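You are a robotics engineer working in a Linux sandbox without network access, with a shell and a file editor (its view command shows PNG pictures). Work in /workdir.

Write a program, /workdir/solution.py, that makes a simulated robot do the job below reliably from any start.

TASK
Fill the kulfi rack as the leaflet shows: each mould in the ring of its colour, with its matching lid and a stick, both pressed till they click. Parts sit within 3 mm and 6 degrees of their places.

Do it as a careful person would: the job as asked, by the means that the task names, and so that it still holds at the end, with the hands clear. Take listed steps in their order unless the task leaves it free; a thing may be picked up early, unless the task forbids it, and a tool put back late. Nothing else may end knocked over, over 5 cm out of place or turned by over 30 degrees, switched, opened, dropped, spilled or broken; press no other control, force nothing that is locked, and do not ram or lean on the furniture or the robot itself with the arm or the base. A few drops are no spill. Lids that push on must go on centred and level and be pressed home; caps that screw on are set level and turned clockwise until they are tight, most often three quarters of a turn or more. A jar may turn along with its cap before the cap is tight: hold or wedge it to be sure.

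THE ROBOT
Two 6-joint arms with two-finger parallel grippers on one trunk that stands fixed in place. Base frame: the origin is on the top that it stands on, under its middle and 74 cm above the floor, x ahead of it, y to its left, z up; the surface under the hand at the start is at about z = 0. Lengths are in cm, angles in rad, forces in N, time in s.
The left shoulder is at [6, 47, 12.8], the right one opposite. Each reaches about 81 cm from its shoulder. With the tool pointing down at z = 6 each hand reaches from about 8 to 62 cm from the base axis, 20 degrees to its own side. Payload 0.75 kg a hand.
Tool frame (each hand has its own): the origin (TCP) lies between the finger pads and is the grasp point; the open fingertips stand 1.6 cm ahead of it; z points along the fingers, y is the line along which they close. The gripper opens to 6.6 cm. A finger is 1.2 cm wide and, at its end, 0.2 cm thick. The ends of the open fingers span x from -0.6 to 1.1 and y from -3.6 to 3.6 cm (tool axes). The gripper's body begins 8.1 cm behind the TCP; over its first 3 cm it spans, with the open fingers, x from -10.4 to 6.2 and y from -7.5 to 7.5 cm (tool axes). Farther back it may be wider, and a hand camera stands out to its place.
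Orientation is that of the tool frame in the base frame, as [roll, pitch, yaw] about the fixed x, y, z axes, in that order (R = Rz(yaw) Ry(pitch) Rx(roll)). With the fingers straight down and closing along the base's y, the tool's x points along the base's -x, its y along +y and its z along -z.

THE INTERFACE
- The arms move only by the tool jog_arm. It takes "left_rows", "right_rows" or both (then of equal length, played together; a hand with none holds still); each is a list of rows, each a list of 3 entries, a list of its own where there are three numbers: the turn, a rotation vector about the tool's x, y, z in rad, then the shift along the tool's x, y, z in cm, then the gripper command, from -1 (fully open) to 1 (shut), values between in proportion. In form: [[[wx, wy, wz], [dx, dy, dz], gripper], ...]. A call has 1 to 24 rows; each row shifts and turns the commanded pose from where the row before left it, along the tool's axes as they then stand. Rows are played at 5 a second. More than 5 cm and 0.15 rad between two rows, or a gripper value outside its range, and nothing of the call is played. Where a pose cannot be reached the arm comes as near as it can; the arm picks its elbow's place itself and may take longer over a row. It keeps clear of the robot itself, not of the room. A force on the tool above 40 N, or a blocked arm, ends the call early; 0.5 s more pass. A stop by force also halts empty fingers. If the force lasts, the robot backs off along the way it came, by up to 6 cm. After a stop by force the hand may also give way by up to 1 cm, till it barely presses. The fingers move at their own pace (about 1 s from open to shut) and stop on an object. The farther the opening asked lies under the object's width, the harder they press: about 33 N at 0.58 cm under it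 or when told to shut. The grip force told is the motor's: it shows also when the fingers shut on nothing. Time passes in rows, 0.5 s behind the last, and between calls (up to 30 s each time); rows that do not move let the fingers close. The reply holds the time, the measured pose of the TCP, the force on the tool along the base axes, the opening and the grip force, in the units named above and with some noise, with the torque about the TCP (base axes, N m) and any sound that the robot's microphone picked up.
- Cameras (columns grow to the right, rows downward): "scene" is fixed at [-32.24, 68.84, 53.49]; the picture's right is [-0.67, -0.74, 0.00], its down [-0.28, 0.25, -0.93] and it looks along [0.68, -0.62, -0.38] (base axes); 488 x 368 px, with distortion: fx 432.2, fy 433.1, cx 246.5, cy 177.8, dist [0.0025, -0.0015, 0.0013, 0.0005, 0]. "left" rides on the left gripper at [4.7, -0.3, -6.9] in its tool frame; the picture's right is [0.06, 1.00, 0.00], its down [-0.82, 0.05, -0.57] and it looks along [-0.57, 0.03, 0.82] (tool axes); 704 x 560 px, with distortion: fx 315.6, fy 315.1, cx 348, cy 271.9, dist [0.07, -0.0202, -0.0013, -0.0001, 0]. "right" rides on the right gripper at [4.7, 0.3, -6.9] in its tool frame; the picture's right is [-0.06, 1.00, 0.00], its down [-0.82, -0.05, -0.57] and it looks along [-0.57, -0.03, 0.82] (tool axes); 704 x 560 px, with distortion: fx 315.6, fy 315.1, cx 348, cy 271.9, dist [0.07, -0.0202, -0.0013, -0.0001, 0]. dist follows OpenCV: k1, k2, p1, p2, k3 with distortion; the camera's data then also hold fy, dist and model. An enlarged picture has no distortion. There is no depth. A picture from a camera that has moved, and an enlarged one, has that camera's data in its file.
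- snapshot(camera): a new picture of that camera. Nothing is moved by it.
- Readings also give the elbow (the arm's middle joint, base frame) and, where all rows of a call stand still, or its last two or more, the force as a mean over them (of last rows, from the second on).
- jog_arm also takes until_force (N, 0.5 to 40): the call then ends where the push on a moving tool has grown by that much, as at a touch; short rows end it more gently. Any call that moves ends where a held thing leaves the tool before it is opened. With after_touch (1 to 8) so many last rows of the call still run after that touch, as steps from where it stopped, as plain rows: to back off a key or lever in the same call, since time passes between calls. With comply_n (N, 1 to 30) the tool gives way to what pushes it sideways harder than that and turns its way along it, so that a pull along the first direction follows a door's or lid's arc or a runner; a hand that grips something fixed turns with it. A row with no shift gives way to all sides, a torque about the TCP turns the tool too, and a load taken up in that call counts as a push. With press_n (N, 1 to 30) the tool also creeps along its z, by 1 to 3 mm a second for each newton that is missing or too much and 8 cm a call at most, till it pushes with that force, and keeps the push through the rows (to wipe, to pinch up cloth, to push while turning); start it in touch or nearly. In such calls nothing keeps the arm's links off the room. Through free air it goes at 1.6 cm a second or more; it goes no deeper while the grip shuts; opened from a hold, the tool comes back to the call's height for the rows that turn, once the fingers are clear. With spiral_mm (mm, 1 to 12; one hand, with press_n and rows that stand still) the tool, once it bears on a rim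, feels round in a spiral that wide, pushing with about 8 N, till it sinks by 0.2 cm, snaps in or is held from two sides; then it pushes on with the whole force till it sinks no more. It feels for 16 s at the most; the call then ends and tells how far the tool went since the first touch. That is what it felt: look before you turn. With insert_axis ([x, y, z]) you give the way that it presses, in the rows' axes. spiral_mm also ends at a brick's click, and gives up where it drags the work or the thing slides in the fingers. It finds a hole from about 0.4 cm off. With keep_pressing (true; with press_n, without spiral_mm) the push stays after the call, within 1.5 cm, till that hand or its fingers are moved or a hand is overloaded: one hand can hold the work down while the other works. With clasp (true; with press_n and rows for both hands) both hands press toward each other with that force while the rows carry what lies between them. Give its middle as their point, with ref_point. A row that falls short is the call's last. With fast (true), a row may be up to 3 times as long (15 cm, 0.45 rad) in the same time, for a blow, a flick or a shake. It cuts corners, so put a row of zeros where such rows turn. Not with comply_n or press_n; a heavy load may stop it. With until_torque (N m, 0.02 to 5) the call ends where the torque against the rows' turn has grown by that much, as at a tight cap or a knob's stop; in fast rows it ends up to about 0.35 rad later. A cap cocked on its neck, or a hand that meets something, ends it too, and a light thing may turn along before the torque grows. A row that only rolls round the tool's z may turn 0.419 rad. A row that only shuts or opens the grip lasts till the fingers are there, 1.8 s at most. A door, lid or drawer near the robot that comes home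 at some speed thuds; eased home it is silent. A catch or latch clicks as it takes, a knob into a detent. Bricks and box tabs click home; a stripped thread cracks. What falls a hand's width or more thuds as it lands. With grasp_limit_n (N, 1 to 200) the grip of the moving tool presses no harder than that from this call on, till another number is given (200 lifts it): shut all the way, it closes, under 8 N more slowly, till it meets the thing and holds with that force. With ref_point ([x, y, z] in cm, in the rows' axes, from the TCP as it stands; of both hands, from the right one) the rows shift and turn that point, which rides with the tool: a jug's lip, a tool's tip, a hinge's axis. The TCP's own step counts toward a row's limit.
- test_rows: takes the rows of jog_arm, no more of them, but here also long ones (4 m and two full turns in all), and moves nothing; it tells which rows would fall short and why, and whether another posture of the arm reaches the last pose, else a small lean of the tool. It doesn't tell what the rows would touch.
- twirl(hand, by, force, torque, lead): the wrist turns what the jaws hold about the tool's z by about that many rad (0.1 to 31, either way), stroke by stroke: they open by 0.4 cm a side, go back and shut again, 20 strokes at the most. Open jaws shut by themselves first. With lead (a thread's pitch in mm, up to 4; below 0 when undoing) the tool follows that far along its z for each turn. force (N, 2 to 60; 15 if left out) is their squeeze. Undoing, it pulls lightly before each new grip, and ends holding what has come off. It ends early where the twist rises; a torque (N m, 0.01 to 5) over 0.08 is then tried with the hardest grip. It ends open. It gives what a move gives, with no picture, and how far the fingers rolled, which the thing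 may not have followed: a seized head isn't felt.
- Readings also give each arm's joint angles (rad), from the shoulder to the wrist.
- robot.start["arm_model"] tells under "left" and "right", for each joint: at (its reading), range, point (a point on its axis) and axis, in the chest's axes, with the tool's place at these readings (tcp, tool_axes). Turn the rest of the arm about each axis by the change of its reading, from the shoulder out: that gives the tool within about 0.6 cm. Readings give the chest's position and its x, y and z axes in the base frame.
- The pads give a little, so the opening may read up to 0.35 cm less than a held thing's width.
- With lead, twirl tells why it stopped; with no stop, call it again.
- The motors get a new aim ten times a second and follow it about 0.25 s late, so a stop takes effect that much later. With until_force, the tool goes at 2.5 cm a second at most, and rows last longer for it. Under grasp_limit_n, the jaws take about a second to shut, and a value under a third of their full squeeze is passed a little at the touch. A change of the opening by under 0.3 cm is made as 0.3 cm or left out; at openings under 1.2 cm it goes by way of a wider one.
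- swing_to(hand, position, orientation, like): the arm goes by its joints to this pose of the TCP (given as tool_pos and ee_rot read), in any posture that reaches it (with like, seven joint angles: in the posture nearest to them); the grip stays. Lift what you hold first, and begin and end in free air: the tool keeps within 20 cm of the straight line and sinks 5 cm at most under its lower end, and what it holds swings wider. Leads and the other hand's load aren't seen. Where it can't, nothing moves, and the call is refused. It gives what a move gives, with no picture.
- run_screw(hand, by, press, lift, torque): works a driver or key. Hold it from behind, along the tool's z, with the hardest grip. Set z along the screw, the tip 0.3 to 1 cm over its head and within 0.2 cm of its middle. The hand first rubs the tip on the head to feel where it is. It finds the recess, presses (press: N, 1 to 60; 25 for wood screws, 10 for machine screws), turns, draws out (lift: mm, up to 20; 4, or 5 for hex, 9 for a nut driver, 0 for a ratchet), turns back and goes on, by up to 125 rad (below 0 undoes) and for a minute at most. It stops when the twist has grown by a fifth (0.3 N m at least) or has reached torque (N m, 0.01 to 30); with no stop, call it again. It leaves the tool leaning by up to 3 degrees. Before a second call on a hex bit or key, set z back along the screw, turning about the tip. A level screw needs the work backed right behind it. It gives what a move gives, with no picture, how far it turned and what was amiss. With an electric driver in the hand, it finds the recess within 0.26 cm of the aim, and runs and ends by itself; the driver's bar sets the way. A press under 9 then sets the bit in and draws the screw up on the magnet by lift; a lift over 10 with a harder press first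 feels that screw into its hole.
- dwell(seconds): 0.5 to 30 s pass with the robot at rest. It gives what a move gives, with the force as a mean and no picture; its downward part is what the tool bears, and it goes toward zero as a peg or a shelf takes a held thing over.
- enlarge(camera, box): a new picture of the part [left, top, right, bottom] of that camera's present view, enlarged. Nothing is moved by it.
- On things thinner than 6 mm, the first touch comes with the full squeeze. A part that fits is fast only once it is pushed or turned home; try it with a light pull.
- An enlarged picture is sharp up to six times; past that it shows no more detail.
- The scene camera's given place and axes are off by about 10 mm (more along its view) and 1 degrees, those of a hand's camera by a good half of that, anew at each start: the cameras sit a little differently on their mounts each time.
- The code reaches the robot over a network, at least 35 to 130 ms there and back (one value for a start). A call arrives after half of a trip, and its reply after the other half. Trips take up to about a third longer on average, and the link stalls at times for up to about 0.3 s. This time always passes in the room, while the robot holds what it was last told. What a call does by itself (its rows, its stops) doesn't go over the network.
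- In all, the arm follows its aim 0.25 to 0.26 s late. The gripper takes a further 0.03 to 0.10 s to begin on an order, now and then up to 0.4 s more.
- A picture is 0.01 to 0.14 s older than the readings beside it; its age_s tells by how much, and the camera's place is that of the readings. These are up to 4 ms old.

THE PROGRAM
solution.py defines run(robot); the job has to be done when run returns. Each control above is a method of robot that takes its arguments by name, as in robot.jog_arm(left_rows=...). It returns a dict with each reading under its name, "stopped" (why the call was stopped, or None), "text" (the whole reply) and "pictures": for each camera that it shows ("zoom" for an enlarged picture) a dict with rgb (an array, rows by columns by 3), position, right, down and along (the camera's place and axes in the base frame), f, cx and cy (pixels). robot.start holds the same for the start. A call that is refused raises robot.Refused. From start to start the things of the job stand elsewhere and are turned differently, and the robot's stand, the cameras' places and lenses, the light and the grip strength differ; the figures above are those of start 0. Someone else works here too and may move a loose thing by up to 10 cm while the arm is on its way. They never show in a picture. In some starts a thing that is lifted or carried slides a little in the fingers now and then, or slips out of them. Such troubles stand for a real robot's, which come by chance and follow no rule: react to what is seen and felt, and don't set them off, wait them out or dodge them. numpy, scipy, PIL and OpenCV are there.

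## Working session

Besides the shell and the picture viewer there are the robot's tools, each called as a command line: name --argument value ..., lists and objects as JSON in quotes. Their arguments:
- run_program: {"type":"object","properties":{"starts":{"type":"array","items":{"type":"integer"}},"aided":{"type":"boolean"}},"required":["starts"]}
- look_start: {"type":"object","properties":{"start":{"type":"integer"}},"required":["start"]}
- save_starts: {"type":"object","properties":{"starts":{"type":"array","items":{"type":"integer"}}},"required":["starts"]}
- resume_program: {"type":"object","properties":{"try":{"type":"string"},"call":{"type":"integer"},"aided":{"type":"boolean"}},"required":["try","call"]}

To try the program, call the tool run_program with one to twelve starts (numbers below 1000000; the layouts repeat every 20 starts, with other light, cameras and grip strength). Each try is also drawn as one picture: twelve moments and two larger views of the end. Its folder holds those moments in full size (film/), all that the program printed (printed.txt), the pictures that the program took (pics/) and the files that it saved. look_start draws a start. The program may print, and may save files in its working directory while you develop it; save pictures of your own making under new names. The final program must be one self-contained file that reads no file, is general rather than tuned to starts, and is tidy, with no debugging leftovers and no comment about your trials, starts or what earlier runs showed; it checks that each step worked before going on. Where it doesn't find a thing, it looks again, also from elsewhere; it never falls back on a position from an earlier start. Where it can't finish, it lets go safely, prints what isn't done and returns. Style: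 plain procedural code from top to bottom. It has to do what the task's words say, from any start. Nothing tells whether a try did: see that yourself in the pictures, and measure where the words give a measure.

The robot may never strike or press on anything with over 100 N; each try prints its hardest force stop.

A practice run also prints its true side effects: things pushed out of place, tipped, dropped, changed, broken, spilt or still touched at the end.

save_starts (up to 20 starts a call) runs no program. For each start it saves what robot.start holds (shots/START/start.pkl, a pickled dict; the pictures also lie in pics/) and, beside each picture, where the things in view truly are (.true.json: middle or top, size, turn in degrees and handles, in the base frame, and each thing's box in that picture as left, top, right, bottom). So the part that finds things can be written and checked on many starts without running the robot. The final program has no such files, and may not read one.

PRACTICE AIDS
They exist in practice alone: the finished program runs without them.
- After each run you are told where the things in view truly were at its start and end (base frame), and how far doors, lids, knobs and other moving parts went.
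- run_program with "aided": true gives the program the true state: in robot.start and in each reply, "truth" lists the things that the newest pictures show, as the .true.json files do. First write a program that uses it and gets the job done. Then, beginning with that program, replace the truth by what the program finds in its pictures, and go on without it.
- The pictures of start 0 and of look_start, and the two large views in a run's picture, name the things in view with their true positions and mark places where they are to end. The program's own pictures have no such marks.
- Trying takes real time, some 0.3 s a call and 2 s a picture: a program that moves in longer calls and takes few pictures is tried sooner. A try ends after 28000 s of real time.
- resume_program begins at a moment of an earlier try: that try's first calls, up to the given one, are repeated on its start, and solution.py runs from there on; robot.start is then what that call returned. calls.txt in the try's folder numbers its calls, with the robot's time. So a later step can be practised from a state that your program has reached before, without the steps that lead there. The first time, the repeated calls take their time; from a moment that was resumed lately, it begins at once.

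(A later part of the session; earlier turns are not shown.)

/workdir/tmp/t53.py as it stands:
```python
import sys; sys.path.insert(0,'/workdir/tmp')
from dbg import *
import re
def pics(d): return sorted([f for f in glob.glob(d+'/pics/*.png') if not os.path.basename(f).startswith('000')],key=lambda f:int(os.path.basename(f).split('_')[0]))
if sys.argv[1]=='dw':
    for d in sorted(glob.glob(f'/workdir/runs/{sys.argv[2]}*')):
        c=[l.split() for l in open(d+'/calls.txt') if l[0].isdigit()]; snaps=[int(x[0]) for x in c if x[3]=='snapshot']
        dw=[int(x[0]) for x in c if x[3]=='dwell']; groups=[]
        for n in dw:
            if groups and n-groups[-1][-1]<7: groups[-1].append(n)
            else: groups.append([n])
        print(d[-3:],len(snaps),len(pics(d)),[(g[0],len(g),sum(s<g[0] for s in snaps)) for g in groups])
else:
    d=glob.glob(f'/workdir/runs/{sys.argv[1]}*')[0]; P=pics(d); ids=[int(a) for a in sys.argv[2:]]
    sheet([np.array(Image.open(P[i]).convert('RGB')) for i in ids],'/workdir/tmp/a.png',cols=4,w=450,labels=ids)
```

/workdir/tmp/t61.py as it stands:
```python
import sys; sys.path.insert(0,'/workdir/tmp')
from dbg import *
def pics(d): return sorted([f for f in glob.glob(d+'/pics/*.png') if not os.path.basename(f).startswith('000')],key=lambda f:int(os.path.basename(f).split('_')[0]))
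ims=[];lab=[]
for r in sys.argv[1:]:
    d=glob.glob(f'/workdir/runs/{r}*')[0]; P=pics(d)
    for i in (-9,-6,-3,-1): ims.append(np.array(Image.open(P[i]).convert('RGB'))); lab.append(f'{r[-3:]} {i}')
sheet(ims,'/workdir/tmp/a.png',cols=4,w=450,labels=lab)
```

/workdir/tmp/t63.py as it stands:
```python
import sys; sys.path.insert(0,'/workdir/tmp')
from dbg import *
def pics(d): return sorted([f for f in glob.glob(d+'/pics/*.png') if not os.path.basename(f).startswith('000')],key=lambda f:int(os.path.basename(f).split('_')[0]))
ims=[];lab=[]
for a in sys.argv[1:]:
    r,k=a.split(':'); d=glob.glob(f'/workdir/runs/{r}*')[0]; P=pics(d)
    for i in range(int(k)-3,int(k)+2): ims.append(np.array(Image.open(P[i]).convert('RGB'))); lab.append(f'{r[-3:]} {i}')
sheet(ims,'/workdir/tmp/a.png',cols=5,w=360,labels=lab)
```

View /workdir/tmp/b.png

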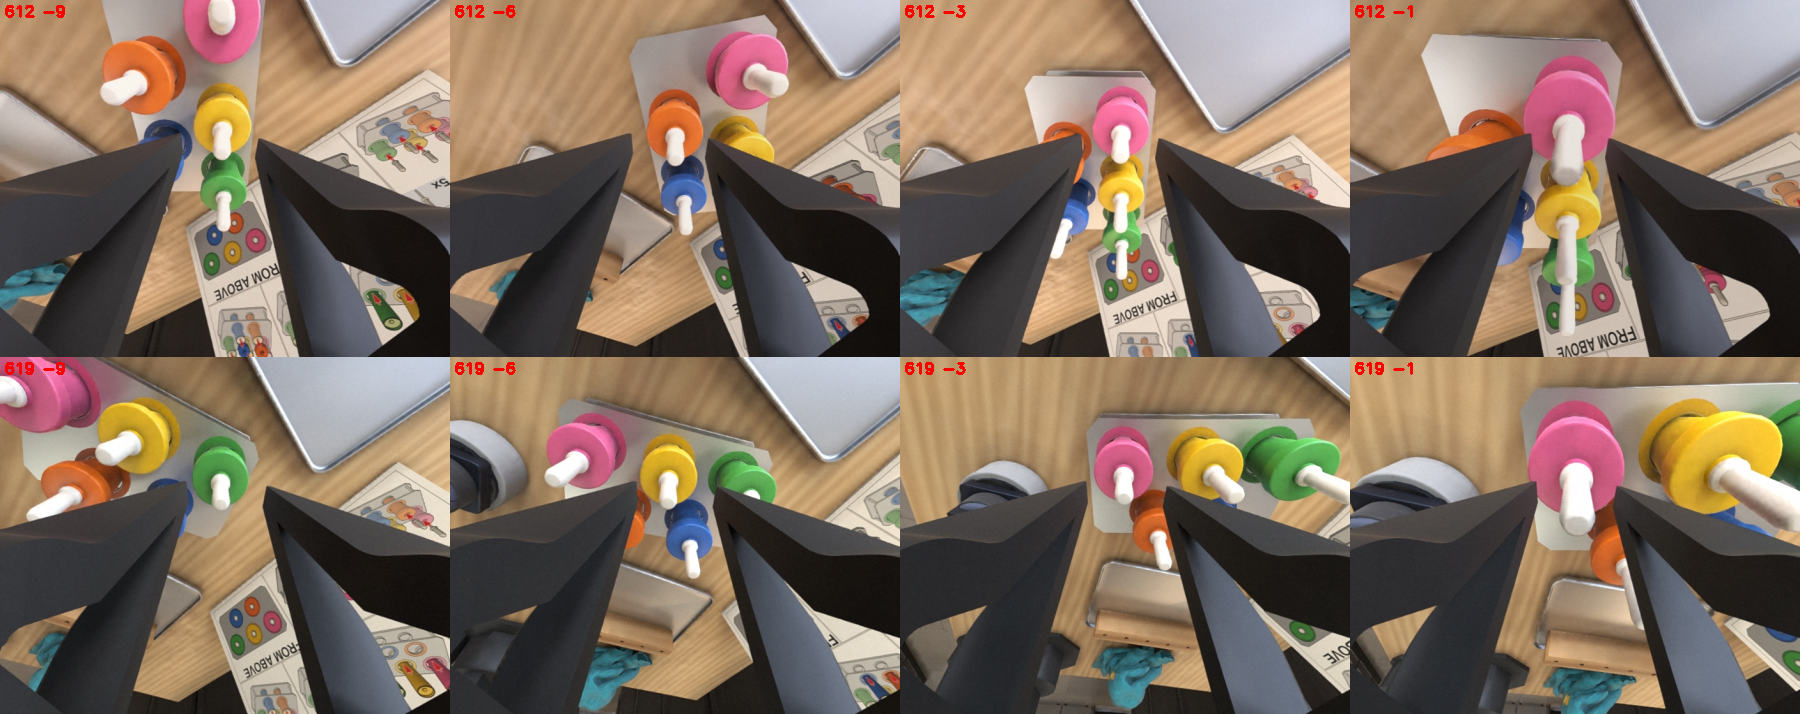

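View /workdir/tmp/a.png

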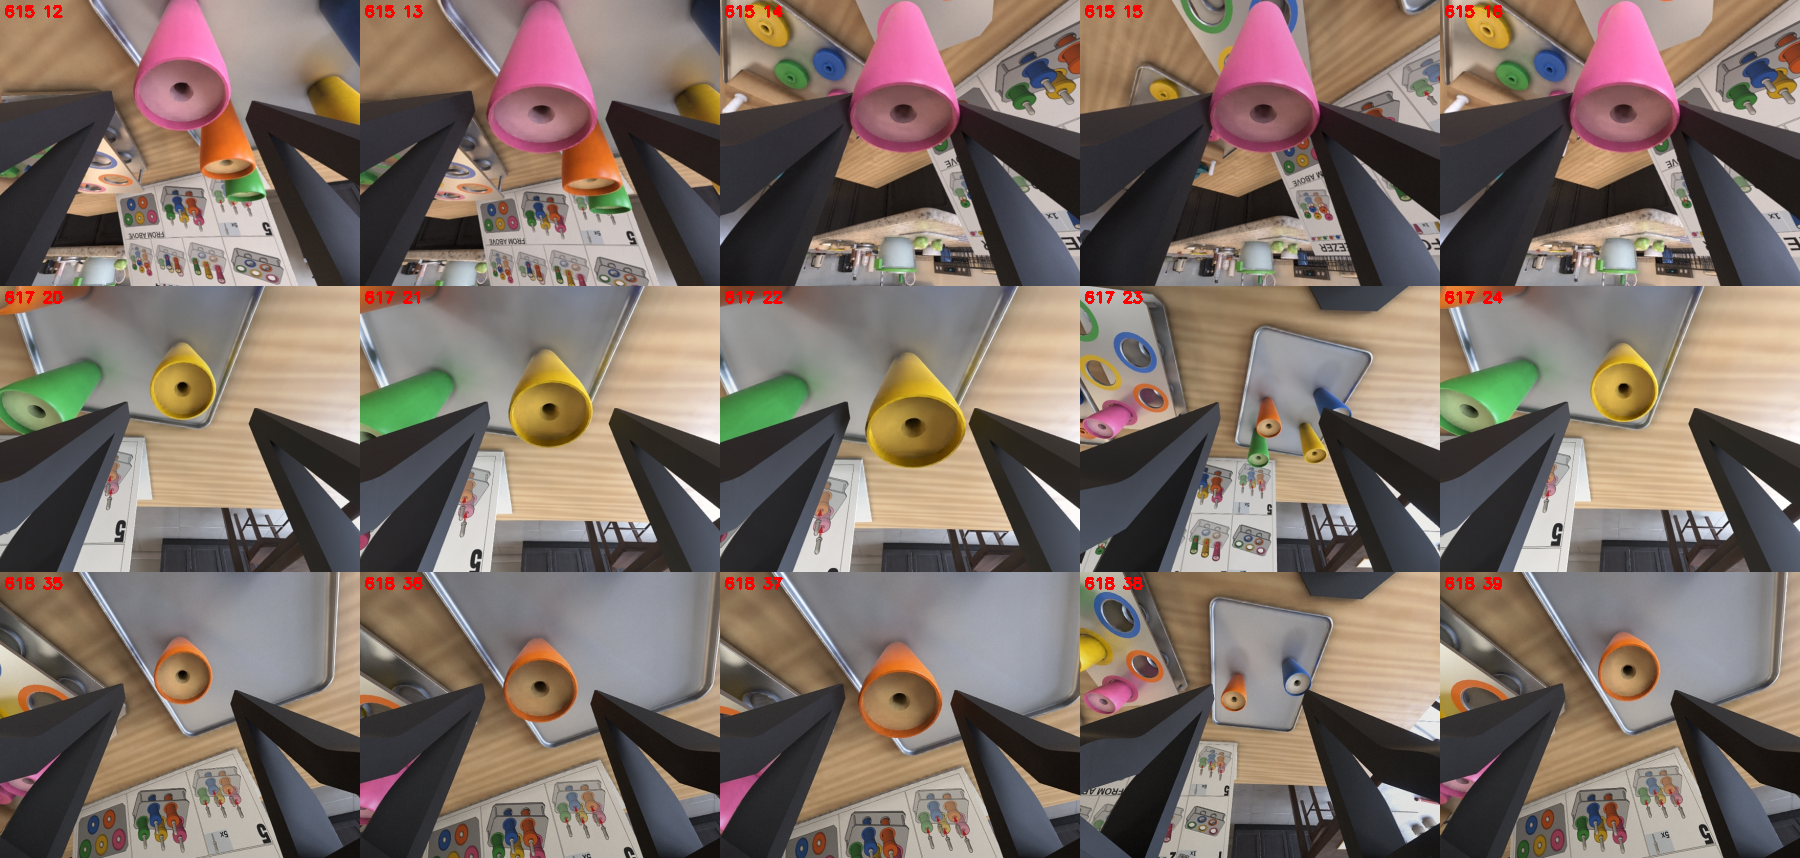

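run_program --starts '[600,601,602,603,604,605,606,607,608,609]'

```text
start 600: the program ran to its end; ended at 723 s after 719 calls; force stops 0; side effects: none; picture: runs/049_start600/film.png
truly, at the start (base frame, cm): kulfi rack middle [21.6, -0.9, 2.8], turned -158.0 degrees; pink kulfi mould middle [20.4, 19.7, 5.3], turned -91.0 degrees; yellow kulfi mould middle [33.7, 29.9, 5.3], turned -91.0 degrees; green kulfi mould middle [37.4, 19.3, 5.3], turned -91.0 degrees; orange kulfi mould middle [28.9, 19.5, 5.3], turned -91.0 degrees; blue kulfi mould middle [24.7, 30.1, 5.3], turned -91.0 degrees; pink mould lid middle [34.1, -25.3, 1.2], turned -83.0 degrees; kulfi stick middle [21.0, -34.0, 4.9], turned -83.0 degrees; yellow mould lid middle [20.1, -20.7, 1.2], turned -83.0 degrees; kulfi stick middle [25.8, -33.3, 4.9], turned -83.0 degrees; green mould lid middle [25.2, -26.5, 1.2], turned -83.0 degrees; kulfi stick middle [30.5, -32.7, 4.9], turned -83.0 degrees; orange mould lid middle [37.5, -18.4, 1.2], turned -83.0 degrees; kulfi stick middle [35.3, -32.1, 4.9], turned -83.0 degrees; blue mould lid middle [28.8, -19.5, 1.2], turned -83.0 degrees; kulfi stick middle [40.1, -31.5, 4.9], turned -83.0 degrees
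truly, at the end (base frame, cm): kulfi rack middle [21.6, -0.9, 2.8], turned -158.0 degrees; pink kulfi mould middle [29.9, -1.3, 5.8], turned -90.0 degrees; yellow kulfi mould middle [22.8, -4.0, 5.8], turned -129.0 degrees; green kulfi mould middle [15.7, -6.7, 5.8], turned -127.0 degrees; orange kulfi mould middle [23.9, 3.5, 5.8], turned -107.0 degrees; blue kulfi mould middle [16.8, 0.7, 5.8], turned -123.0 degrees; pink mould lid middle [29.9, -1.3, 10.5], turned -101.0 degrees; kulfi stick middle [23.9, 3.5, 11.2], turned -61.0 degrees; yellow mould lid middle [22.8, -4.0, 10.5], turned -104.0 degrees; kulfi stick middle [29.9, -1.3, 11.2], turned -56.0 degrees; green mould lid middle [15.7, -6.7, 10.5], turned -86.0 degrees; kulfi stick middle [16.8, 0.7, 11.2], turned -31.0 degrees; orange mould lid middle [23.9, 3.5, 10.5], turned -64.0 degrees; kulfi stick middle [22.8, -4.0, 11.2], turned -37.0 degrees; blue mould lid middle [16.8, 0.7, 10.5], turned -55.0 degrees; kulfi stick middle [15.7, -6.7, 11.2], turned -35.0 degrees
The rack is filled, and all lids and sticks have clicked.

start 601: the program ran to its end; ended at 844 s after 769 calls; force stops 0; side effects: none; picture: runs/049_start601/film.png
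truly, at the start (base frame, cm): kulfi rack middle [38.3, 6.9, 2.8], turned -17.0 degrees; pink kulfi mould middle [25.3, 30.7, 5.3], turned -91.0 degrees; yellow kulfi mould middle [38.6, 40.9, 5.3], turned -91.0 degrees; green kulfi mould middle [42.3, 30.3, 5.3], turned -91.0 degrees; orange kulfi mould middle [33.8, 30.5, 5.3], turned -91.0 degrees; blue kulfi mould middle [29.6, 41.1, 5.3], turned -91.0 degrees; pink mould lid middle [38.8, -16.2, 1.2], turned -94.0 degrees; kulfi stick middle [24.3, -22.2, 4.9], turned -94.0 degrees; yellow mould lid middle [25.9, -9.0, 1.2], turned -94.0 degrees; kulfi stick middle [29.1, -22.5, 4.9], turned -94.0 degrees; green mould lid middle [29.8, -15.6, 1.2], turned -94.0 degrees; kulfi stick middle [33.9, -22.8, 4.9], turned -94.0 degrees; orange mould lid middle [43.5, -10.0, 1.2], turned -94.0 degrees; kulfi stick middle [38.6, -23.1, 4.9], turned -94.0 degrees; blue mould lid middle [34.7, -9.5, 1.2], turned -94.0 degrees; kulfi stick middle [43.4, -23.4, 4.9], turned -94.0 degrees
truly, at the end (base frame, cm): kulfi rack middle [38.3, 6.9, 2.8], turned -17.0 degrees; pink kulfi mould middle [31.9, 12.3, 5.8], turned -104.0 degrees; yellow kulfi mould middle [39.3, 10.0, 5.8], turned -127.0 degrees; green kulfi mould middle [46.5, 7.9, 5.8], turned -112.0 degrees; orange kulfi mould middle [33.7, 4.8, 5.8], turned -117.0 degrees; blue kulfi mould middle [41.1, 2.7, 5.8], turned -128.0 degrees; pink mould lid middle [31.9, 12.3, 10.5], turned 58.0 degrees; kulfi stick middle [46.5, 7.9, 11.2], turned -73.0 degrees; yellow mould lid middle [39.3, 10.0, 10.5], turned -82.0 degrees; green mould lid middle [46.5, 7.9, 10.5], turned -52.0 degrees; kulfi stick middle [31.9, 12.3, 11.2], turned -79.0 degrees; orange mould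 lid middle [33.7, 4.8, 10.5], turned -97.0 degrees; kulfi stick middle [41.1, 2.7, 11.2], turned -80.0 degrees; blue mould lid middle [41.1, 2.7, 10.5], turned -50.0 degrees; kulfi stick middle [33.7, 4.8, 11.2], turned -81.0 degrees; teal t-shirt middle [36.1, -45.2, 3.2], its own corners (two of the hem, then the upper outer ends) [[36.5, -53.1, 0.1], [35.7, -45.9, 0.1], [45.9, -40.3, 0.1], [28.4, -50.7, 0.1]], the middle of its top edge [38.3, -36.8, 0.5], 20% lying open
The rack is filled, and all lids and sticks have clicked.

start 602: the program ran to its end; ended at 873 s after 837 calls; force stops 0; side effects: none; picture: runs/049_start602/film.png
truly, at the start (base frame, cm): kulfi rack middle [33.5, 11.3, 2.8], turned -29.0 degrees; pink kulfi mould middle [24.5, 31.0, 5.3], turned -90.0 degrees; yellow kulfi mould middle [37.5, 41.5, 5.3], turned -90.0 degrees; green kulfi mould middle [41.5, 31.0, 5.3], turned -90.0 degrees; orange kulfi mould middle [33.0, 31.0, 5.3], turned -90.0 degrees; blue kulfi mould middle [28.5, 41.5, 5.3], turned -90.0 degrees; pink mould lid middle [37.2, -18.4, 1.2], turned -93.0 degrees; kulfi stick middle [22.8, -24.7, 4.9], turned -93.0 degrees; yellow mould lid middle [24.2, -11.4, 1.2], turned -93.0 degrees; kulfi stick middle [27.6, -24.9, 4.9], turned -93.0 degrees; green mould lid middle [28.2, -18.0, 1.2], turned -93.0 degrees; kulfi stick middle [32.4, -25.1, 4.9], turned -93.0 degrees; orange mould lid middle [41.8, -12.2, 1.2], turned -93.0 degrees; kulfi stick middle [37.2, -25.3, 4.9], turned -93.0 degrees; blue mould lid middle [33.0, -11.8, 1.2], turned -93.0 degrees; kulfi stick middle [42.0, -25.6, 4.9], turned -93.0 degrees
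truly, at the end (base frame, cm): kulfi rack middle [33.5, 11.3, 2.8], turned -29.0 degrees; pink kulfi mould middle [28.5, 17.9, 5.8], turned -102.0 degrees; yellow kulfi mould middle [35.1, 14.2, 5.8], turned -128.0 degrees; green kulfi mould middle [41.8, 10.5, 5.8], turned -112.0 degrees; orange kulfi mould middle [28.5, 10.3, 5.8], turned -118.0 degrees; blue kulfi mould middle [35.3, 6.7, 5.8], turned -131.0 degrees; pink mould lid middle [28.5, 17.9, 10.5], turned 16.0 degrees; kulfi stick middle [28.5, 17.9, 11.2], turned -81.0 degrees; yellow mould lid middle [35.1, 14.2, 10.5], turned -77.0 degrees; kulfi stick middle [35.1, 14.2, 11.2], turned -72.0 degrees; green mould lid middle [41.8, 10.5, 10.5], turned 52.0 degrees; kulfi stick middle [41.8, 10.5, 11.2], turned -64.0 degrees; orange mould lid middle [28.5, 10.3, 10.5], turned -48.0 degrees; kulfi stick middle [28.5, 10.3, 11.2], turned -58.0 degrees; blue mould lid middle [35.3, 6.7, 10.5], turned -114.0 degrees; kulfi stick middle [35.3, 6.7, 11.2], turned -72.0 degrees
The rack is filled, and all lids and sticks have clicked.

start 603: the program ran to its end; ended at 867 s after 809 calls; force stops 0; side effects: none; picture: runs/049_start603/film.png
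truly, at the start (base frame, cm): kulfi rack middle [32.5, 12.7, 2.8], turned -162.0 degrees; pink kulfi mould middle [24.5, 31.0, 5.3], turned -90.0 degrees; yellow kulfi mould middle [37.5, 41.5, 5.3], turned -90.0 degrees; green kulfi mould middle [41.5, 31.0, 5.3], turned -90.0 degrees; orange kulfi mould middle [33.0, 31.0, 5.3], turned -90.0 degrees; blue kulfi mould middle [28.5, 41.5, 5.3], turned -90.0 degrees; pink mould lid middle [37.5, -18.9, 1.2], turned -90.0 degrees; kulfi stick middle [23.4, -25.9, 4.9], turned -90.0 degrees; yellow mould lid middle [24.1, -12.6, 1.2], turned -90.0 degrees; kulfi stick middle [28.2, -25.9, 4.9], turned -90.0 degrees; green mould lid middle [28.5, -19.0, 1.2], turned -90.0 degrees; kulfi stick middle [33.0, -25.8, 4.9], turned -90.0 degrees; orange mould lid middle [41.7, -12.5, 1.2], turned -90.0 degrees; kulfi stick middle [37.8, -25.8, 4.9], turned -90.0 degrees; blue mould lid middle [32.9, -12.5, 1.2], turned -90.0 degrees; kulfi stick middle [42.6, -25.8, 4.9], turned -90.0 degrees
truly, at the end (base frame, cm): kulfi rack middle [32.5, 12.7, 2.8], turned -162.0 degrees; pink kulfi mould middle [40.8, 11.7, 5.8], turned -96.0 degrees; yellow kulfi mould middle [33.4, 9.5, 5.8], turned -131.0 degrees; green kulfi mould middle [26.3, 7.2, 5.8], turned -129.0 degrees; orange kulfi mould middle [35.2, 17.0, 5.8], turned -106.0 degrees; blue kulfi mould middle [28.0, 14.7, 5.8], turned -130.0 degrees; pink mould lid middle [40.8, 11.7, 10.5], turned 6.0 degrees; kulfi stick middle [35.2, 17.0, 11.2], turned -50.0 degrees; yellow mould lid middle [33.4, 9.5, 10.5], turned -12.0 degrees; kulfi stick middle [40.8, 11.7, 11.2], turned -46.0 degrees; green mould lid middle [26.3, 7.2, 10.5], turned 54.0 degrees; kulfi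 stick middle [28.0, 14.7, 11.2], turned -77.0 degrees; orange mould lid middle [35.2, 17.0, 10.5], turned 35.0 degrees; kulfi stick middle [33.4, 9.5, 11.2], turned -62.0 degrees; blue mould lid middle [28.0, 14.7, 10.5], turned 148.0 degrees; kulfi stick middle [26.3, 7.2, 11.2], turned -52.0 degrees
The rack is filled, and all lids and sticks have clicked.

start 604: the program ran to its end; ended at 894 s after 853 calls; force stops 0; side effects: none; picture: runs/049_start604/film.png
truly, at the start (base frame, cm): kulfi rack middle [37.8, 5.7, 2.8], turned 84.0 degrees; pink kulfi mould middle [26.4, 25.0, 5.3], turned -88.0 degrees; yellow kulfi mould middle [39.0, 36.0, 5.3], turned -88.0 degrees; green kulfi mould middle [43.4, 25.6, 5.3], turned -88.0 degrees; orange kulfi mould middle [34.9, 25.3, 5.3], turned -88.0 degrees; blue kulfi mould middle [30.0, 35.6, 5.3], turned -88.0 degrees; pink mould lid middle [37.6, -22.4, 1.2], turned -92.0 degrees; kulfi stick middle [23.3, -28.9, 4.9], turned -92.0 degrees; yellow mould lid middle [24.5, -15.6, 1.2], turned -92.0 degrees; kulfi stick middle [28.0, -29.0, 4.9], turned -92.0 degrees; green mould lid middle [28.6, -22.2, 1.2], turned -92.0 degrees; kulfi stick middle [32.8, -29.2, 4.9], turned -92.0 degrees; orange mould lid middle [42.1, -16.2, 1.2], turned -92.0 degrees; kulfi stick middle [37.6, -29.3, 4.9], turned -92.0 degrees; blue mould lid middle [33.3, -15.9, 1.2], turned -92.0 degrees; kulfi stick middle [42.4, -29.5, 4.9], turned -92.0 degrees
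truly, at the end (base frame, cm): kulfi rack middle [37.8, 5.7, 2.8], turned 84.0 degrees; pink kulfi mould middle [33.8, -1.6, 5.8], turned -101.0 degrees; yellow kulfi mould middle [34.6, 6.0, 5.8], turned -130.0 degrees; green kulfi mould middle [35.2, 13.6, 5.8], turned -107.0 degrees; orange kulfi mould middle [40.8, 1.5, 5.8], turned 113.0 degrees; blue kulfi mould middle [41.5, 9.3, 5.8], turned -109.0 degrees; pink mould lid middle [33.8, -1.6, 10.5], turned -107.0 degrees; kulfi stick middle [35.2, 13.6, 11.2], turned -56.0 degrees; yellow mould lid middle [34.6, 6.0, 10.5], turned -106.0 degrees; kulfi stick middle [41.5, 9.3, 11.2], turned -74.0 degrees; green mould lid middle [35.2, 13.6, 10.5], turned 16.0 degrees; kulfi stick middle [34.6, 6.0, 11.2], turned -60.0 degrees; orange mould lid middle [40.8, 1.5, 10.5], turned -77.0 degrees; kulfi stick middle [40.8, 1.5, 11.2], turned -68.0 degrees; blue mould lid middle [41.5, 9.3, 10.5], turned -32.0 degrees; kulfi stick middle [33.8, -1.6, 11.2], turned -50.0 degrees
The rack is filled, and all lids and sticks have clicked.

start 605: the program ran to its end; ended at 814 s after 735 calls; force stops 0; side effects: none; picture: runs/049_start605/film.png
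truly, at the start (base frame, cm): kulfi rack middle [36.4, 8.3, 2.8], turned 101.0 degrees; pink kulfi mould middle [23.9, 29.6, 5.3], turned -89.0 degrees; yellow kulfi mould middle [36.7, 40.3, 5.3], turned -89.0 degrees; green kulfi mould middle [40.9, 29.9, 5.3], turned -89.0 degrees; orange kulfi mould middle [32.4, 29.8, 5.3], turned -89.0 degrees; blue kulfi mould middle [27.7, 40.2, 5.3], turned -89.0 degrees; pink mould lid middle [38.8, -17.7, 1.2], turned -91.0 degrees; kulfi stick middle [24.6, -24.3, 4.9], turned -91.0 degrees; yellow mould lid middle [25.7, -11.0, 1.2], turned -91.0 degrees; kulfi stick middle [29.4, -24.4, 4.9], turned -91.0 degrees; green mould lid middle [29.8, -17.5, 1.2], turned -91.0 degrees; kulfi stick middle [34.2, -24.5, 4.9], turned -91.0 degrees; orange mould lid middle [43.3, -11.4, 1.2], turned -91.0 degrees; kulfi stick middle [39.0, -24.6, 4.9], turned -91.0 degrees; blue mould lid middle [34.5, -11.2, 1.2], turned -91.0 degrees; kulfi stick middle [43.8, -24.7, 4.9], turned -91.0 degrees
truly, at the end (base frame, cm): kulfi rack middle [36.4, 8.3, 2.8], turned 101.0 degrees; pink kulfi mould middle [34.6, 0.2, 5.8], turned -103.0 degrees; yellow kulfi mould middle [33.1, 7.6, 5.8], turned -132.0 degrees; green kulfi mould middle [31.7, 15.1, 5.8], turned -115.0 degrees; orange kulfi mould middle [40.3, 5.2, 5.8], turned -105.0 degrees; blue kulfi mould middle [39.0, 12.6, 5.8], turned -120.0 degrees; pink mould lid middle [34.6, 0.2, 10.5], turned 46.0 degrees; kulfi stick middle [39.0, 12.6, 11.2], turned -57.0 degrees; yellow mould lid middle [33.1, 7.6, 10.5], turned -105.0 degrees; kulfi stick middle [31.7, 15.1, 11.2], turned -88.0 degrees; green mould lid middle [31.7, 15.1, 10.5], turned 37.0 degrees; kulfi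 stick middle [40.3, 5.2, 11.2], turned -77.0 degrees; orange mould lid middle [40.3, 5.2, 10.5], turned -51.0 degrees; kulfi stick middle [33.1, 7.6, 11.2], turned -63.0 degrees; blue mould lid middle [39.0, 12.6, 10.5], turned 166.0 degrees; kulfi stick middle [34.6, 0.2, 11.2], turned -57.0 degrees
The rack is filled, and all lids and sticks have clicked.

start 606: the program ran to its end; ended at 801 s after 726 calls; force stops 0; side effects: none; picture: runs/049_start606/film.png
truly, at the start (base frame, cm): kulfi rack middle [26.5, 11.1, 2.8], turned 161.0 degrees; pink kulfi mould middle [25.5, 29.7, 5.3], turned -88.0 degrees; yellow kulfi mould middle [38.1, 40.7, 5.3], turned -88.0 degrees; green kulfi mould middle [42.4, 30.3, 5.3], turned -88.0 degrees; orange kulfi mould middle [33.9, 30.0, 5.3], turned -88.0 degrees; blue kulfi mould middle [29.1, 40.4, 5.3], turned -88.0 degrees; pink mould lid middle [38.2, -15.7, 1.2], turned -91.0 degrees; kulfi stick middle [23.9, -22.3, 4.9], turned -91.0 degrees; yellow mould lid middle [25.0, -9.0, 1.2], turned -91.0 degrees; kulfi stick middle [28.7, -22.4, 4.9], turned -91.0 degrees; green mould lid middle [29.2, -15.5, 1.2], turned -91.0 degrees; kulfi stick middle [33.5, -22.5, 4.9], turned -91.0 degrees; orange mould lid middle [42.6, -9.4, 1.2], turned -91.0 degrees; kulfi stick middle [38.3, -22.6, 4.9], turned -91.0 degrees; blue mould lid middle [33.8, -9.2, 1.2], turned -91.0 degrees; kulfi stick middle [43.1, -22.7, 4.9], turned -91.0 degrees
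truly, at the end (base frame, cm): kulfi rack middle [26.5, 11.1, 2.8], turned 161.0 degrees; pink kulfi mould middle [32.5, 5.4, 5.8], turned -104.0 degrees; yellow kulfi mould middle [25.3, 7.9, 5.8], turned -140.0 degrees; green kulfi mould middle [18.2, 10.5, 5.8], turned -135.0 degrees; orange kulfi mould middle [31.1, 12.9, 5.8], turned -111.0 degrees; blue kulfi mould middle [23.9, 15.6, 5.8], turned -132.0 degrees; pink mould lid middle [32.5, 5.4, 10.5], turned 54.0 degrees; kulfi stick middle [23.9, 15.6, 11.2], turned -92.0 degrees; yellow mould lid middle [25.3, 7.9, 10.5], turned 68.0 degrees; kulfi stick middle [31.1, 12.9, 11.2], turned -89.0 degrees; green mould lid middle [18.2, 10.5, 10.5], turned 70.0 degrees; kulfi stick middle [32.5, 5.4, 11.2], turned -73.0 degrees; orange mould lid middle [31.1, 12.9, 10.5], turned -51.0 degrees; kulfi stick middle [18.2, 10.5, 11.2], turned -60.0 degrees; blue mould lid middle [23.9, 15.6, 10.5], turned -68.0 degrees; kulfi stick middle [25.3, 7.9, 11.2], turned -57.0 degrees
The rack is filled, and all lids and sticks have clicked.

start 607: the program ran to its end; ended at 863 s after 779 calls; force stops 0; side effects: none; picture: runs/049_start607/film.png
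truly, at the start (base frame, cm): kulfi rack middle [26.2, 11.7, 2.8], turned -82.0 degrees; pink kulfi mould middle [24.5, 31.0, 5.3], turned -90.0 degrees; yellow kulfi mould middle [37.5, 41.5, 5.3], turned -90.0 degrees; green kulfi mould middle [41.5, 31.0, 5.3], turned -90.0 degrees; orange kulfi mould middle [33.0, 31.0, 5.3], turned -90.0 degrees; blue kulfi mould middle [28.5, 41.5, 5.3], turned -90.0 degrees; pink mould lid middle [38.5, -15.2, 1.2], turned -95.0 degrees; kulfi stick middle [23.8, -20.9, 4.9], turned -95.0 degrees; yellow mould lid middle [25.7, -7.7, 1.2], turned -95.0 degrees; kulfi stick middle [28.6, -21.3, 4.9], turned -95.0 degrees; green mould lid middle [29.5, -14.4, 1.2], turned -95.0 degrees; kulfi stick middle [33.4, -21.7, 4.9], turned -95.0 degrees; orange mould lid middle [43.3, -9.2, 1.2], turned -95.0 degrees; kulfi stick middle [38.2, -22.1, 4.9], turned -95.0 degrees; blue mould lid middle [34.5, -8.4, 1.2], turned -95.0 degrees; kulfi stick middle [43.0, -22.5, 4.9], turned -95.0 degrees
truly, at the end (base frame, cm): kulfi rack middle [26.2, 11.7, 2.8], turned -82.0 degrees; pink kulfi mould middle [28.4, 19.6, 5.8], turned -102.0 degrees; yellow kulfi mould middle [29.5, 12.2, 5.8], turned -135.0 degrees; green kulfi mould middle [30.6, 4.6, 5.8], turned -125.0 degrees; orange kulfi mould middle [22.4, 15.0, 5.8], turned -122.0 degrees; blue kulfi mould middle [23.6, 7.4, 5.8], turned -142.0 degrees; pink mould lid middle [28.4, 19.6, 10.5], turned 140.0 degrees; kulfi stick middle [28.4, 19.6, 11.2], turned -66.0 degrees; yellow mould lid middle [29.5, 12.2, 10.5], turned -62.0 degrees; kulfi stick middle [22.4, 15.0, 11.2], turned -65.0 degrees; green mould lid middle [30.6, 4.6, 10.5], turned 55.0 degrees; kulfi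 stick middle [29.5, 12.2, 11.2], turned -73.0 degrees; orange mould lid middle [22.4, 15.0, 10.5], turned -26.0 degrees; kulfi stick middle [30.6, 4.6, 11.2], turned -68.0 degrees; blue mould lid middle [23.6, 7.4, 10.5], turned -74.0 degrees; kulfi stick middle [23.6, 7.4, 11.2], turned -58.0 degrees
The rack is filled, and all lids and sticks have clicked.

start 608: the program ran to its end; ended at 914 s after 860 calls; force stops 0; side effects: none; picture: runs/049_start608/film.png
truly, at the start (base frame, cm): kulfi rack middle [41.7, 6.8, 2.8], turned -109.0 degrees; pink kulfi mould middle [24.3, 31.0, 5.3], turned -92.0 degrees; yellow kulfi mould middle [37.6, 41.0, 5.3], turned -92.0 degrees; green kulfi mould middle [41.2, 30.4, 5.3], turned -92.0 degrees; orange kulfi mould middle [32.7, 30.7, 5.3], turned -92.0 degrees; blue kulfi mould middle [28.6, 41.3, 5.3], turned -92.0 degrees; pink mould lid middle [38.2, -18.8, 1.2], turned -91.0 degrees; kulfi stick middle [24.0, -25.6, 4.9], turned -91.0 degrees; yellow mould lid middle [25.0, -12.3, 1.2], turned -91.0 degrees; kulfi stick middle [28.8, -25.6, 4.9], turned -91.0 degrees; green mould lid middle [29.2, -18.8, 1.2], turned -91.0 degrees; kulfi stick middle [33.6, -25.7, 4.9], turned -91.0 degrees; orange mould lid middle [42.6, -12.5, 1.2], turned -91.0 degrees; kulfi stick middle [38.4, -25.7, 4.9], turned -91.0 degrees; blue mould lid middle [33.8, -12.4, 1.2], turned -91.0 degrees; kulfi stick middle [43.2, -25.8, 4.9], turned -91.0 degrees
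truly, at the end (base frame, cm): kulfi rack middle [41.7, 6.8, 2.8], turned -109.0 degrees; pink kulfi mould middle [47.3, 12.8, 5.8], turned -86.0 degrees; yellow kulfi mould middle [44.8, 5.7, 5.8], turned -130.0 degrees; green kulfi mould middle [42.4, -1.4, 5.8], turned -120.0 degrees; orange kulfi mould middle [39.9, 11.5, 5.8], turned -108.0 degrees; blue kulfi mould middle [37.4, 4.3, 5.8], turned -130.0 degrees; pink mould lid middle [47.3, 12.8, 10.5], turned -74.0 degrees; kulfi stick middle [47.3, 12.8, 11.2], turned -86.0 degrees; yellow mould lid middle [44.8, 5.7, 10.5], turned -76.0 degrees; kulfi stick middle [37.4, 4.3, 11.2], turned -76.0 degrees; green mould lid middle [42.4, -1.4, 10.5], turned 46.0 degrees; kulfi stick middle [39.9, 11.5, 11.2], turned -91.0 degrees; orange mould lid middle [39.9, 11.5, 10.5], turned -38.0 degrees; kulfi stick middle [44.8, 5.7, 11.2], turned -79.0 degrees; blue mould lid middle [37.4, 4.3, 10.5], turned -74.0 degrees; kulfi stick middle [42.4, -1.4, 11.2], turned -65.0 degrees
The rack is filled, and all lids and sticks have clicked.

start 609: the program ran to its end; ended at 783 s after 771 calls; force stops 0; side effects: none; picture: runs/049_start609/film.png
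truly, at the start (base frame, cm): kulfi rack middle [28.3, 8.8, 2.8], turned 127.0 degrees; pink kulfi mould middle [24.3, 29.7, 5.3], turned -87.0 degrees; yellow kulfi mould middle [36.8, 40.8, 5.3], turned -87.0 degrees; green kulfi mould middle [41.2, 30.5, 5.3], turned -87.0 degrees; orange kulfi mould middle [32.8, 30.1, 5.3], turned -87.0 degrees; blue kulfi mould middle [27.8, 40.4, 5.3], turned -87.0 degrees; pink mould lid middle [38.9, -17.8, 1.2], turned -85.0 degrees; kulfi stick middle [25.5, -26.0, 4.9], turned -85.0 degrees; yellow mould lid middle [25.1, -12.7, 1.2], turned -85.0 degrees; kulfi stick middle [30.3, -25.5, 4.9], turned -85.0 degrees; green mould lid middle [29.9, -18.6, 1.2], turned -85.0 degrees; kulfi stick middle [35.1, -25.1, 4.9], turned -85.0 degrees; orange mould lid middle [42.6, -11.1, 1.2], turned -85.0 degrees; kulfi stick middle [39.8, -24.7, 4.9], turned -85.0 degrees; blue mould lid middle [33.8, -11.9, 1.2], turned -85.0 degrees; kulfi stick middle [44.6, -24.2, 4.9], turned -85.0 degrees
truly, at the end (base frame, cm): kulfi rack middle [28.3, 8.8, 2.8], turned 127.0 degrees; pink kulfi mould middle [30.2, 0.8, 5.8], turned -107.0 degrees; yellow kulfi mould middle [25.5, 6.9, 5.8], turned -142.0 degrees; green kulfi mould middle [21.1, 12.9, 5.8], turned -130.0 degrees; orange kulfi mould middle [33.2, 7.7, 5.8], turned -112.0 degrees; blue kulfi mould middle [28.6, 13.8, 5.8], turned -130.0 degrees; pink mould lid middle [30.2, 0.8, 10.5], turned -104.0 degrees; kulfi stick middle [28.6, 13.8, 11.2], turned -75.0 degrees; yellow mould lid middle [25.5, 6.9, 10.5], turned -78.0 degrees; kulfi stick middle [21.1, 12.9, 11.2], turned -75.0 degrees; green mould lid middle [21.1, 12.9, 10.5], turned 59.0 degrees; kulfi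 stick middle [33.2, 7.7, 11.2], turned -80.0 degrees; orange mould lid middle [33.2, 7.7, 10.5], turned -57.0 degrees; kulfi stick middle [25.5, 6.9, 11.2], turned -41.0 degrees; blue mould lid middle [28.6, 13.8, 10.5], turned -107.0 degrees; kulfi stick middle [30.2, 0.8, 11.2], turned -55.0 degrees
The rack is filled, and all lids and sticks have clicked.
```

```bash
cd /workdir && md5sum solution.py tmp/final_v9.py runs/049_start609/solution.py; python3 tmp/t53.py dw 049 | cut -c1-200; python3 tmp/t61.py 049_start601; cp tmp/a.png tmp/b.png
```

```text
d36fe7b72160939408685075d8ba835e  solution.py
d36fe7b72160939408685075d8ba835e  tmp/final_v9.py
d36fe7b72160939408685075d8ba835e  runs/049_start609/solution.py
600 159 159 [(5, 14, 0)]
601 164 164 [(5, 12, 0)]
602 180 180 [(5, 14, 0)]
603 179 179 [(5, 14, 0)]
604 185 185 [(5, 12, 0), (83, 1, 23), (160, 1, 43), (198, 1, 49)]
605 167 167 [(5, 15, 0)]
606 162 162 [(5, 12, 0), (352, 3, 90)]
607 169 169 [(5, 11, 0)]
608 178 178 [(5, 11, 0), (124, 1, 30), (143, 1, 34)]
609 156 156 [(5, 11, 0)]
```

```bash
cd /workdir && python3 tmp/t63.py 049_start604:23 049_start604:43 049_start604:49 049_start606:90 049_start608:30 049_start608:34
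```

```text
(no output)
```

View /workdir/tmp/b.png

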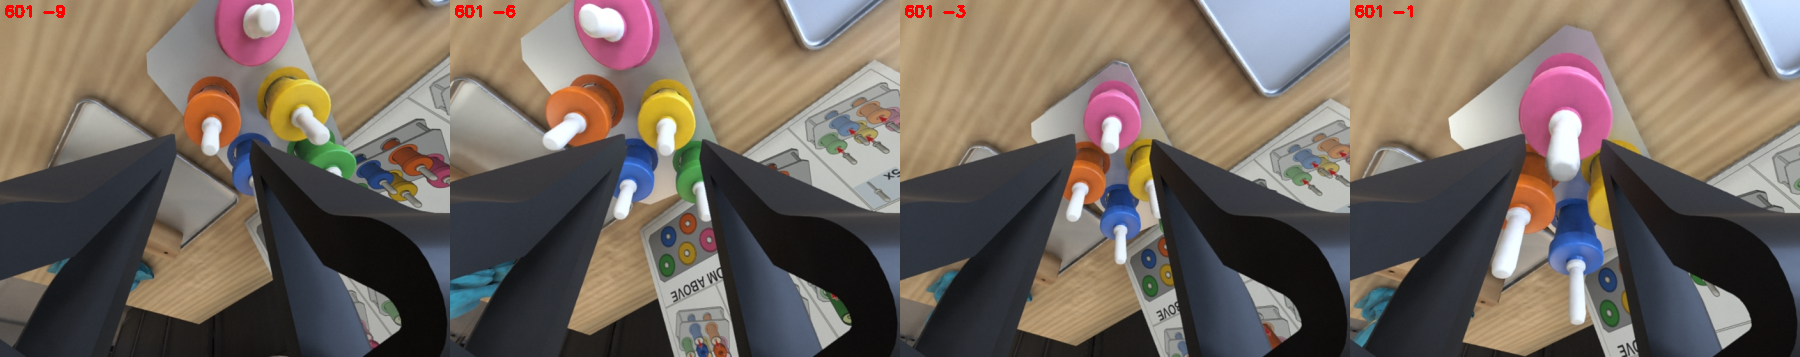

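View /workdir/tmp/a.png

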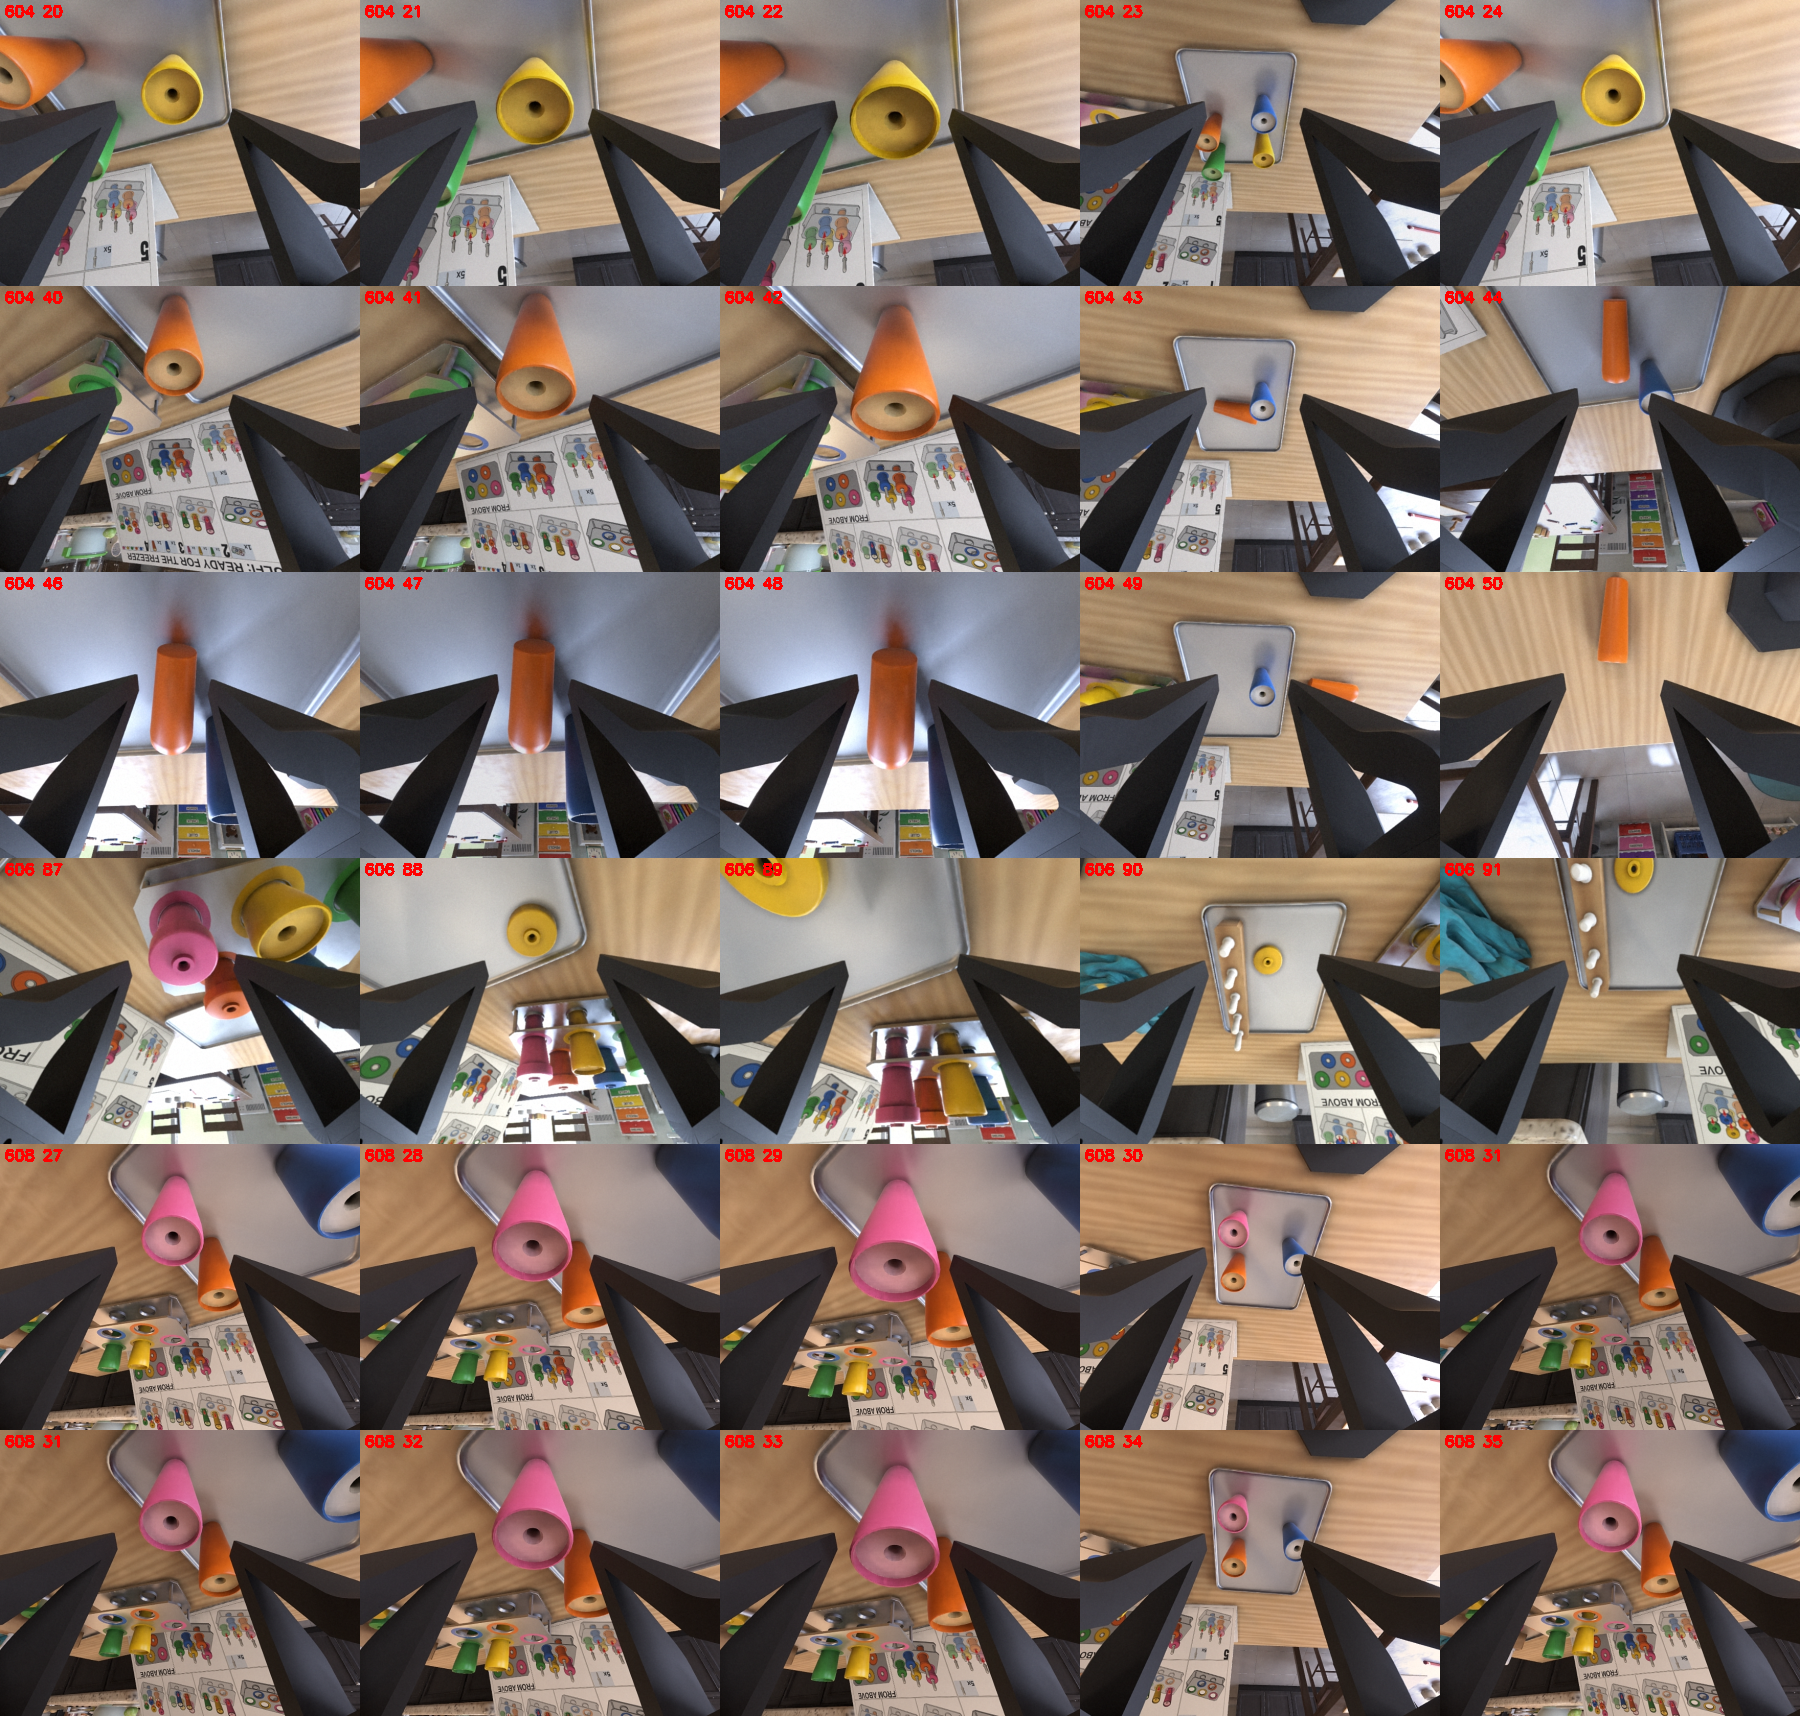

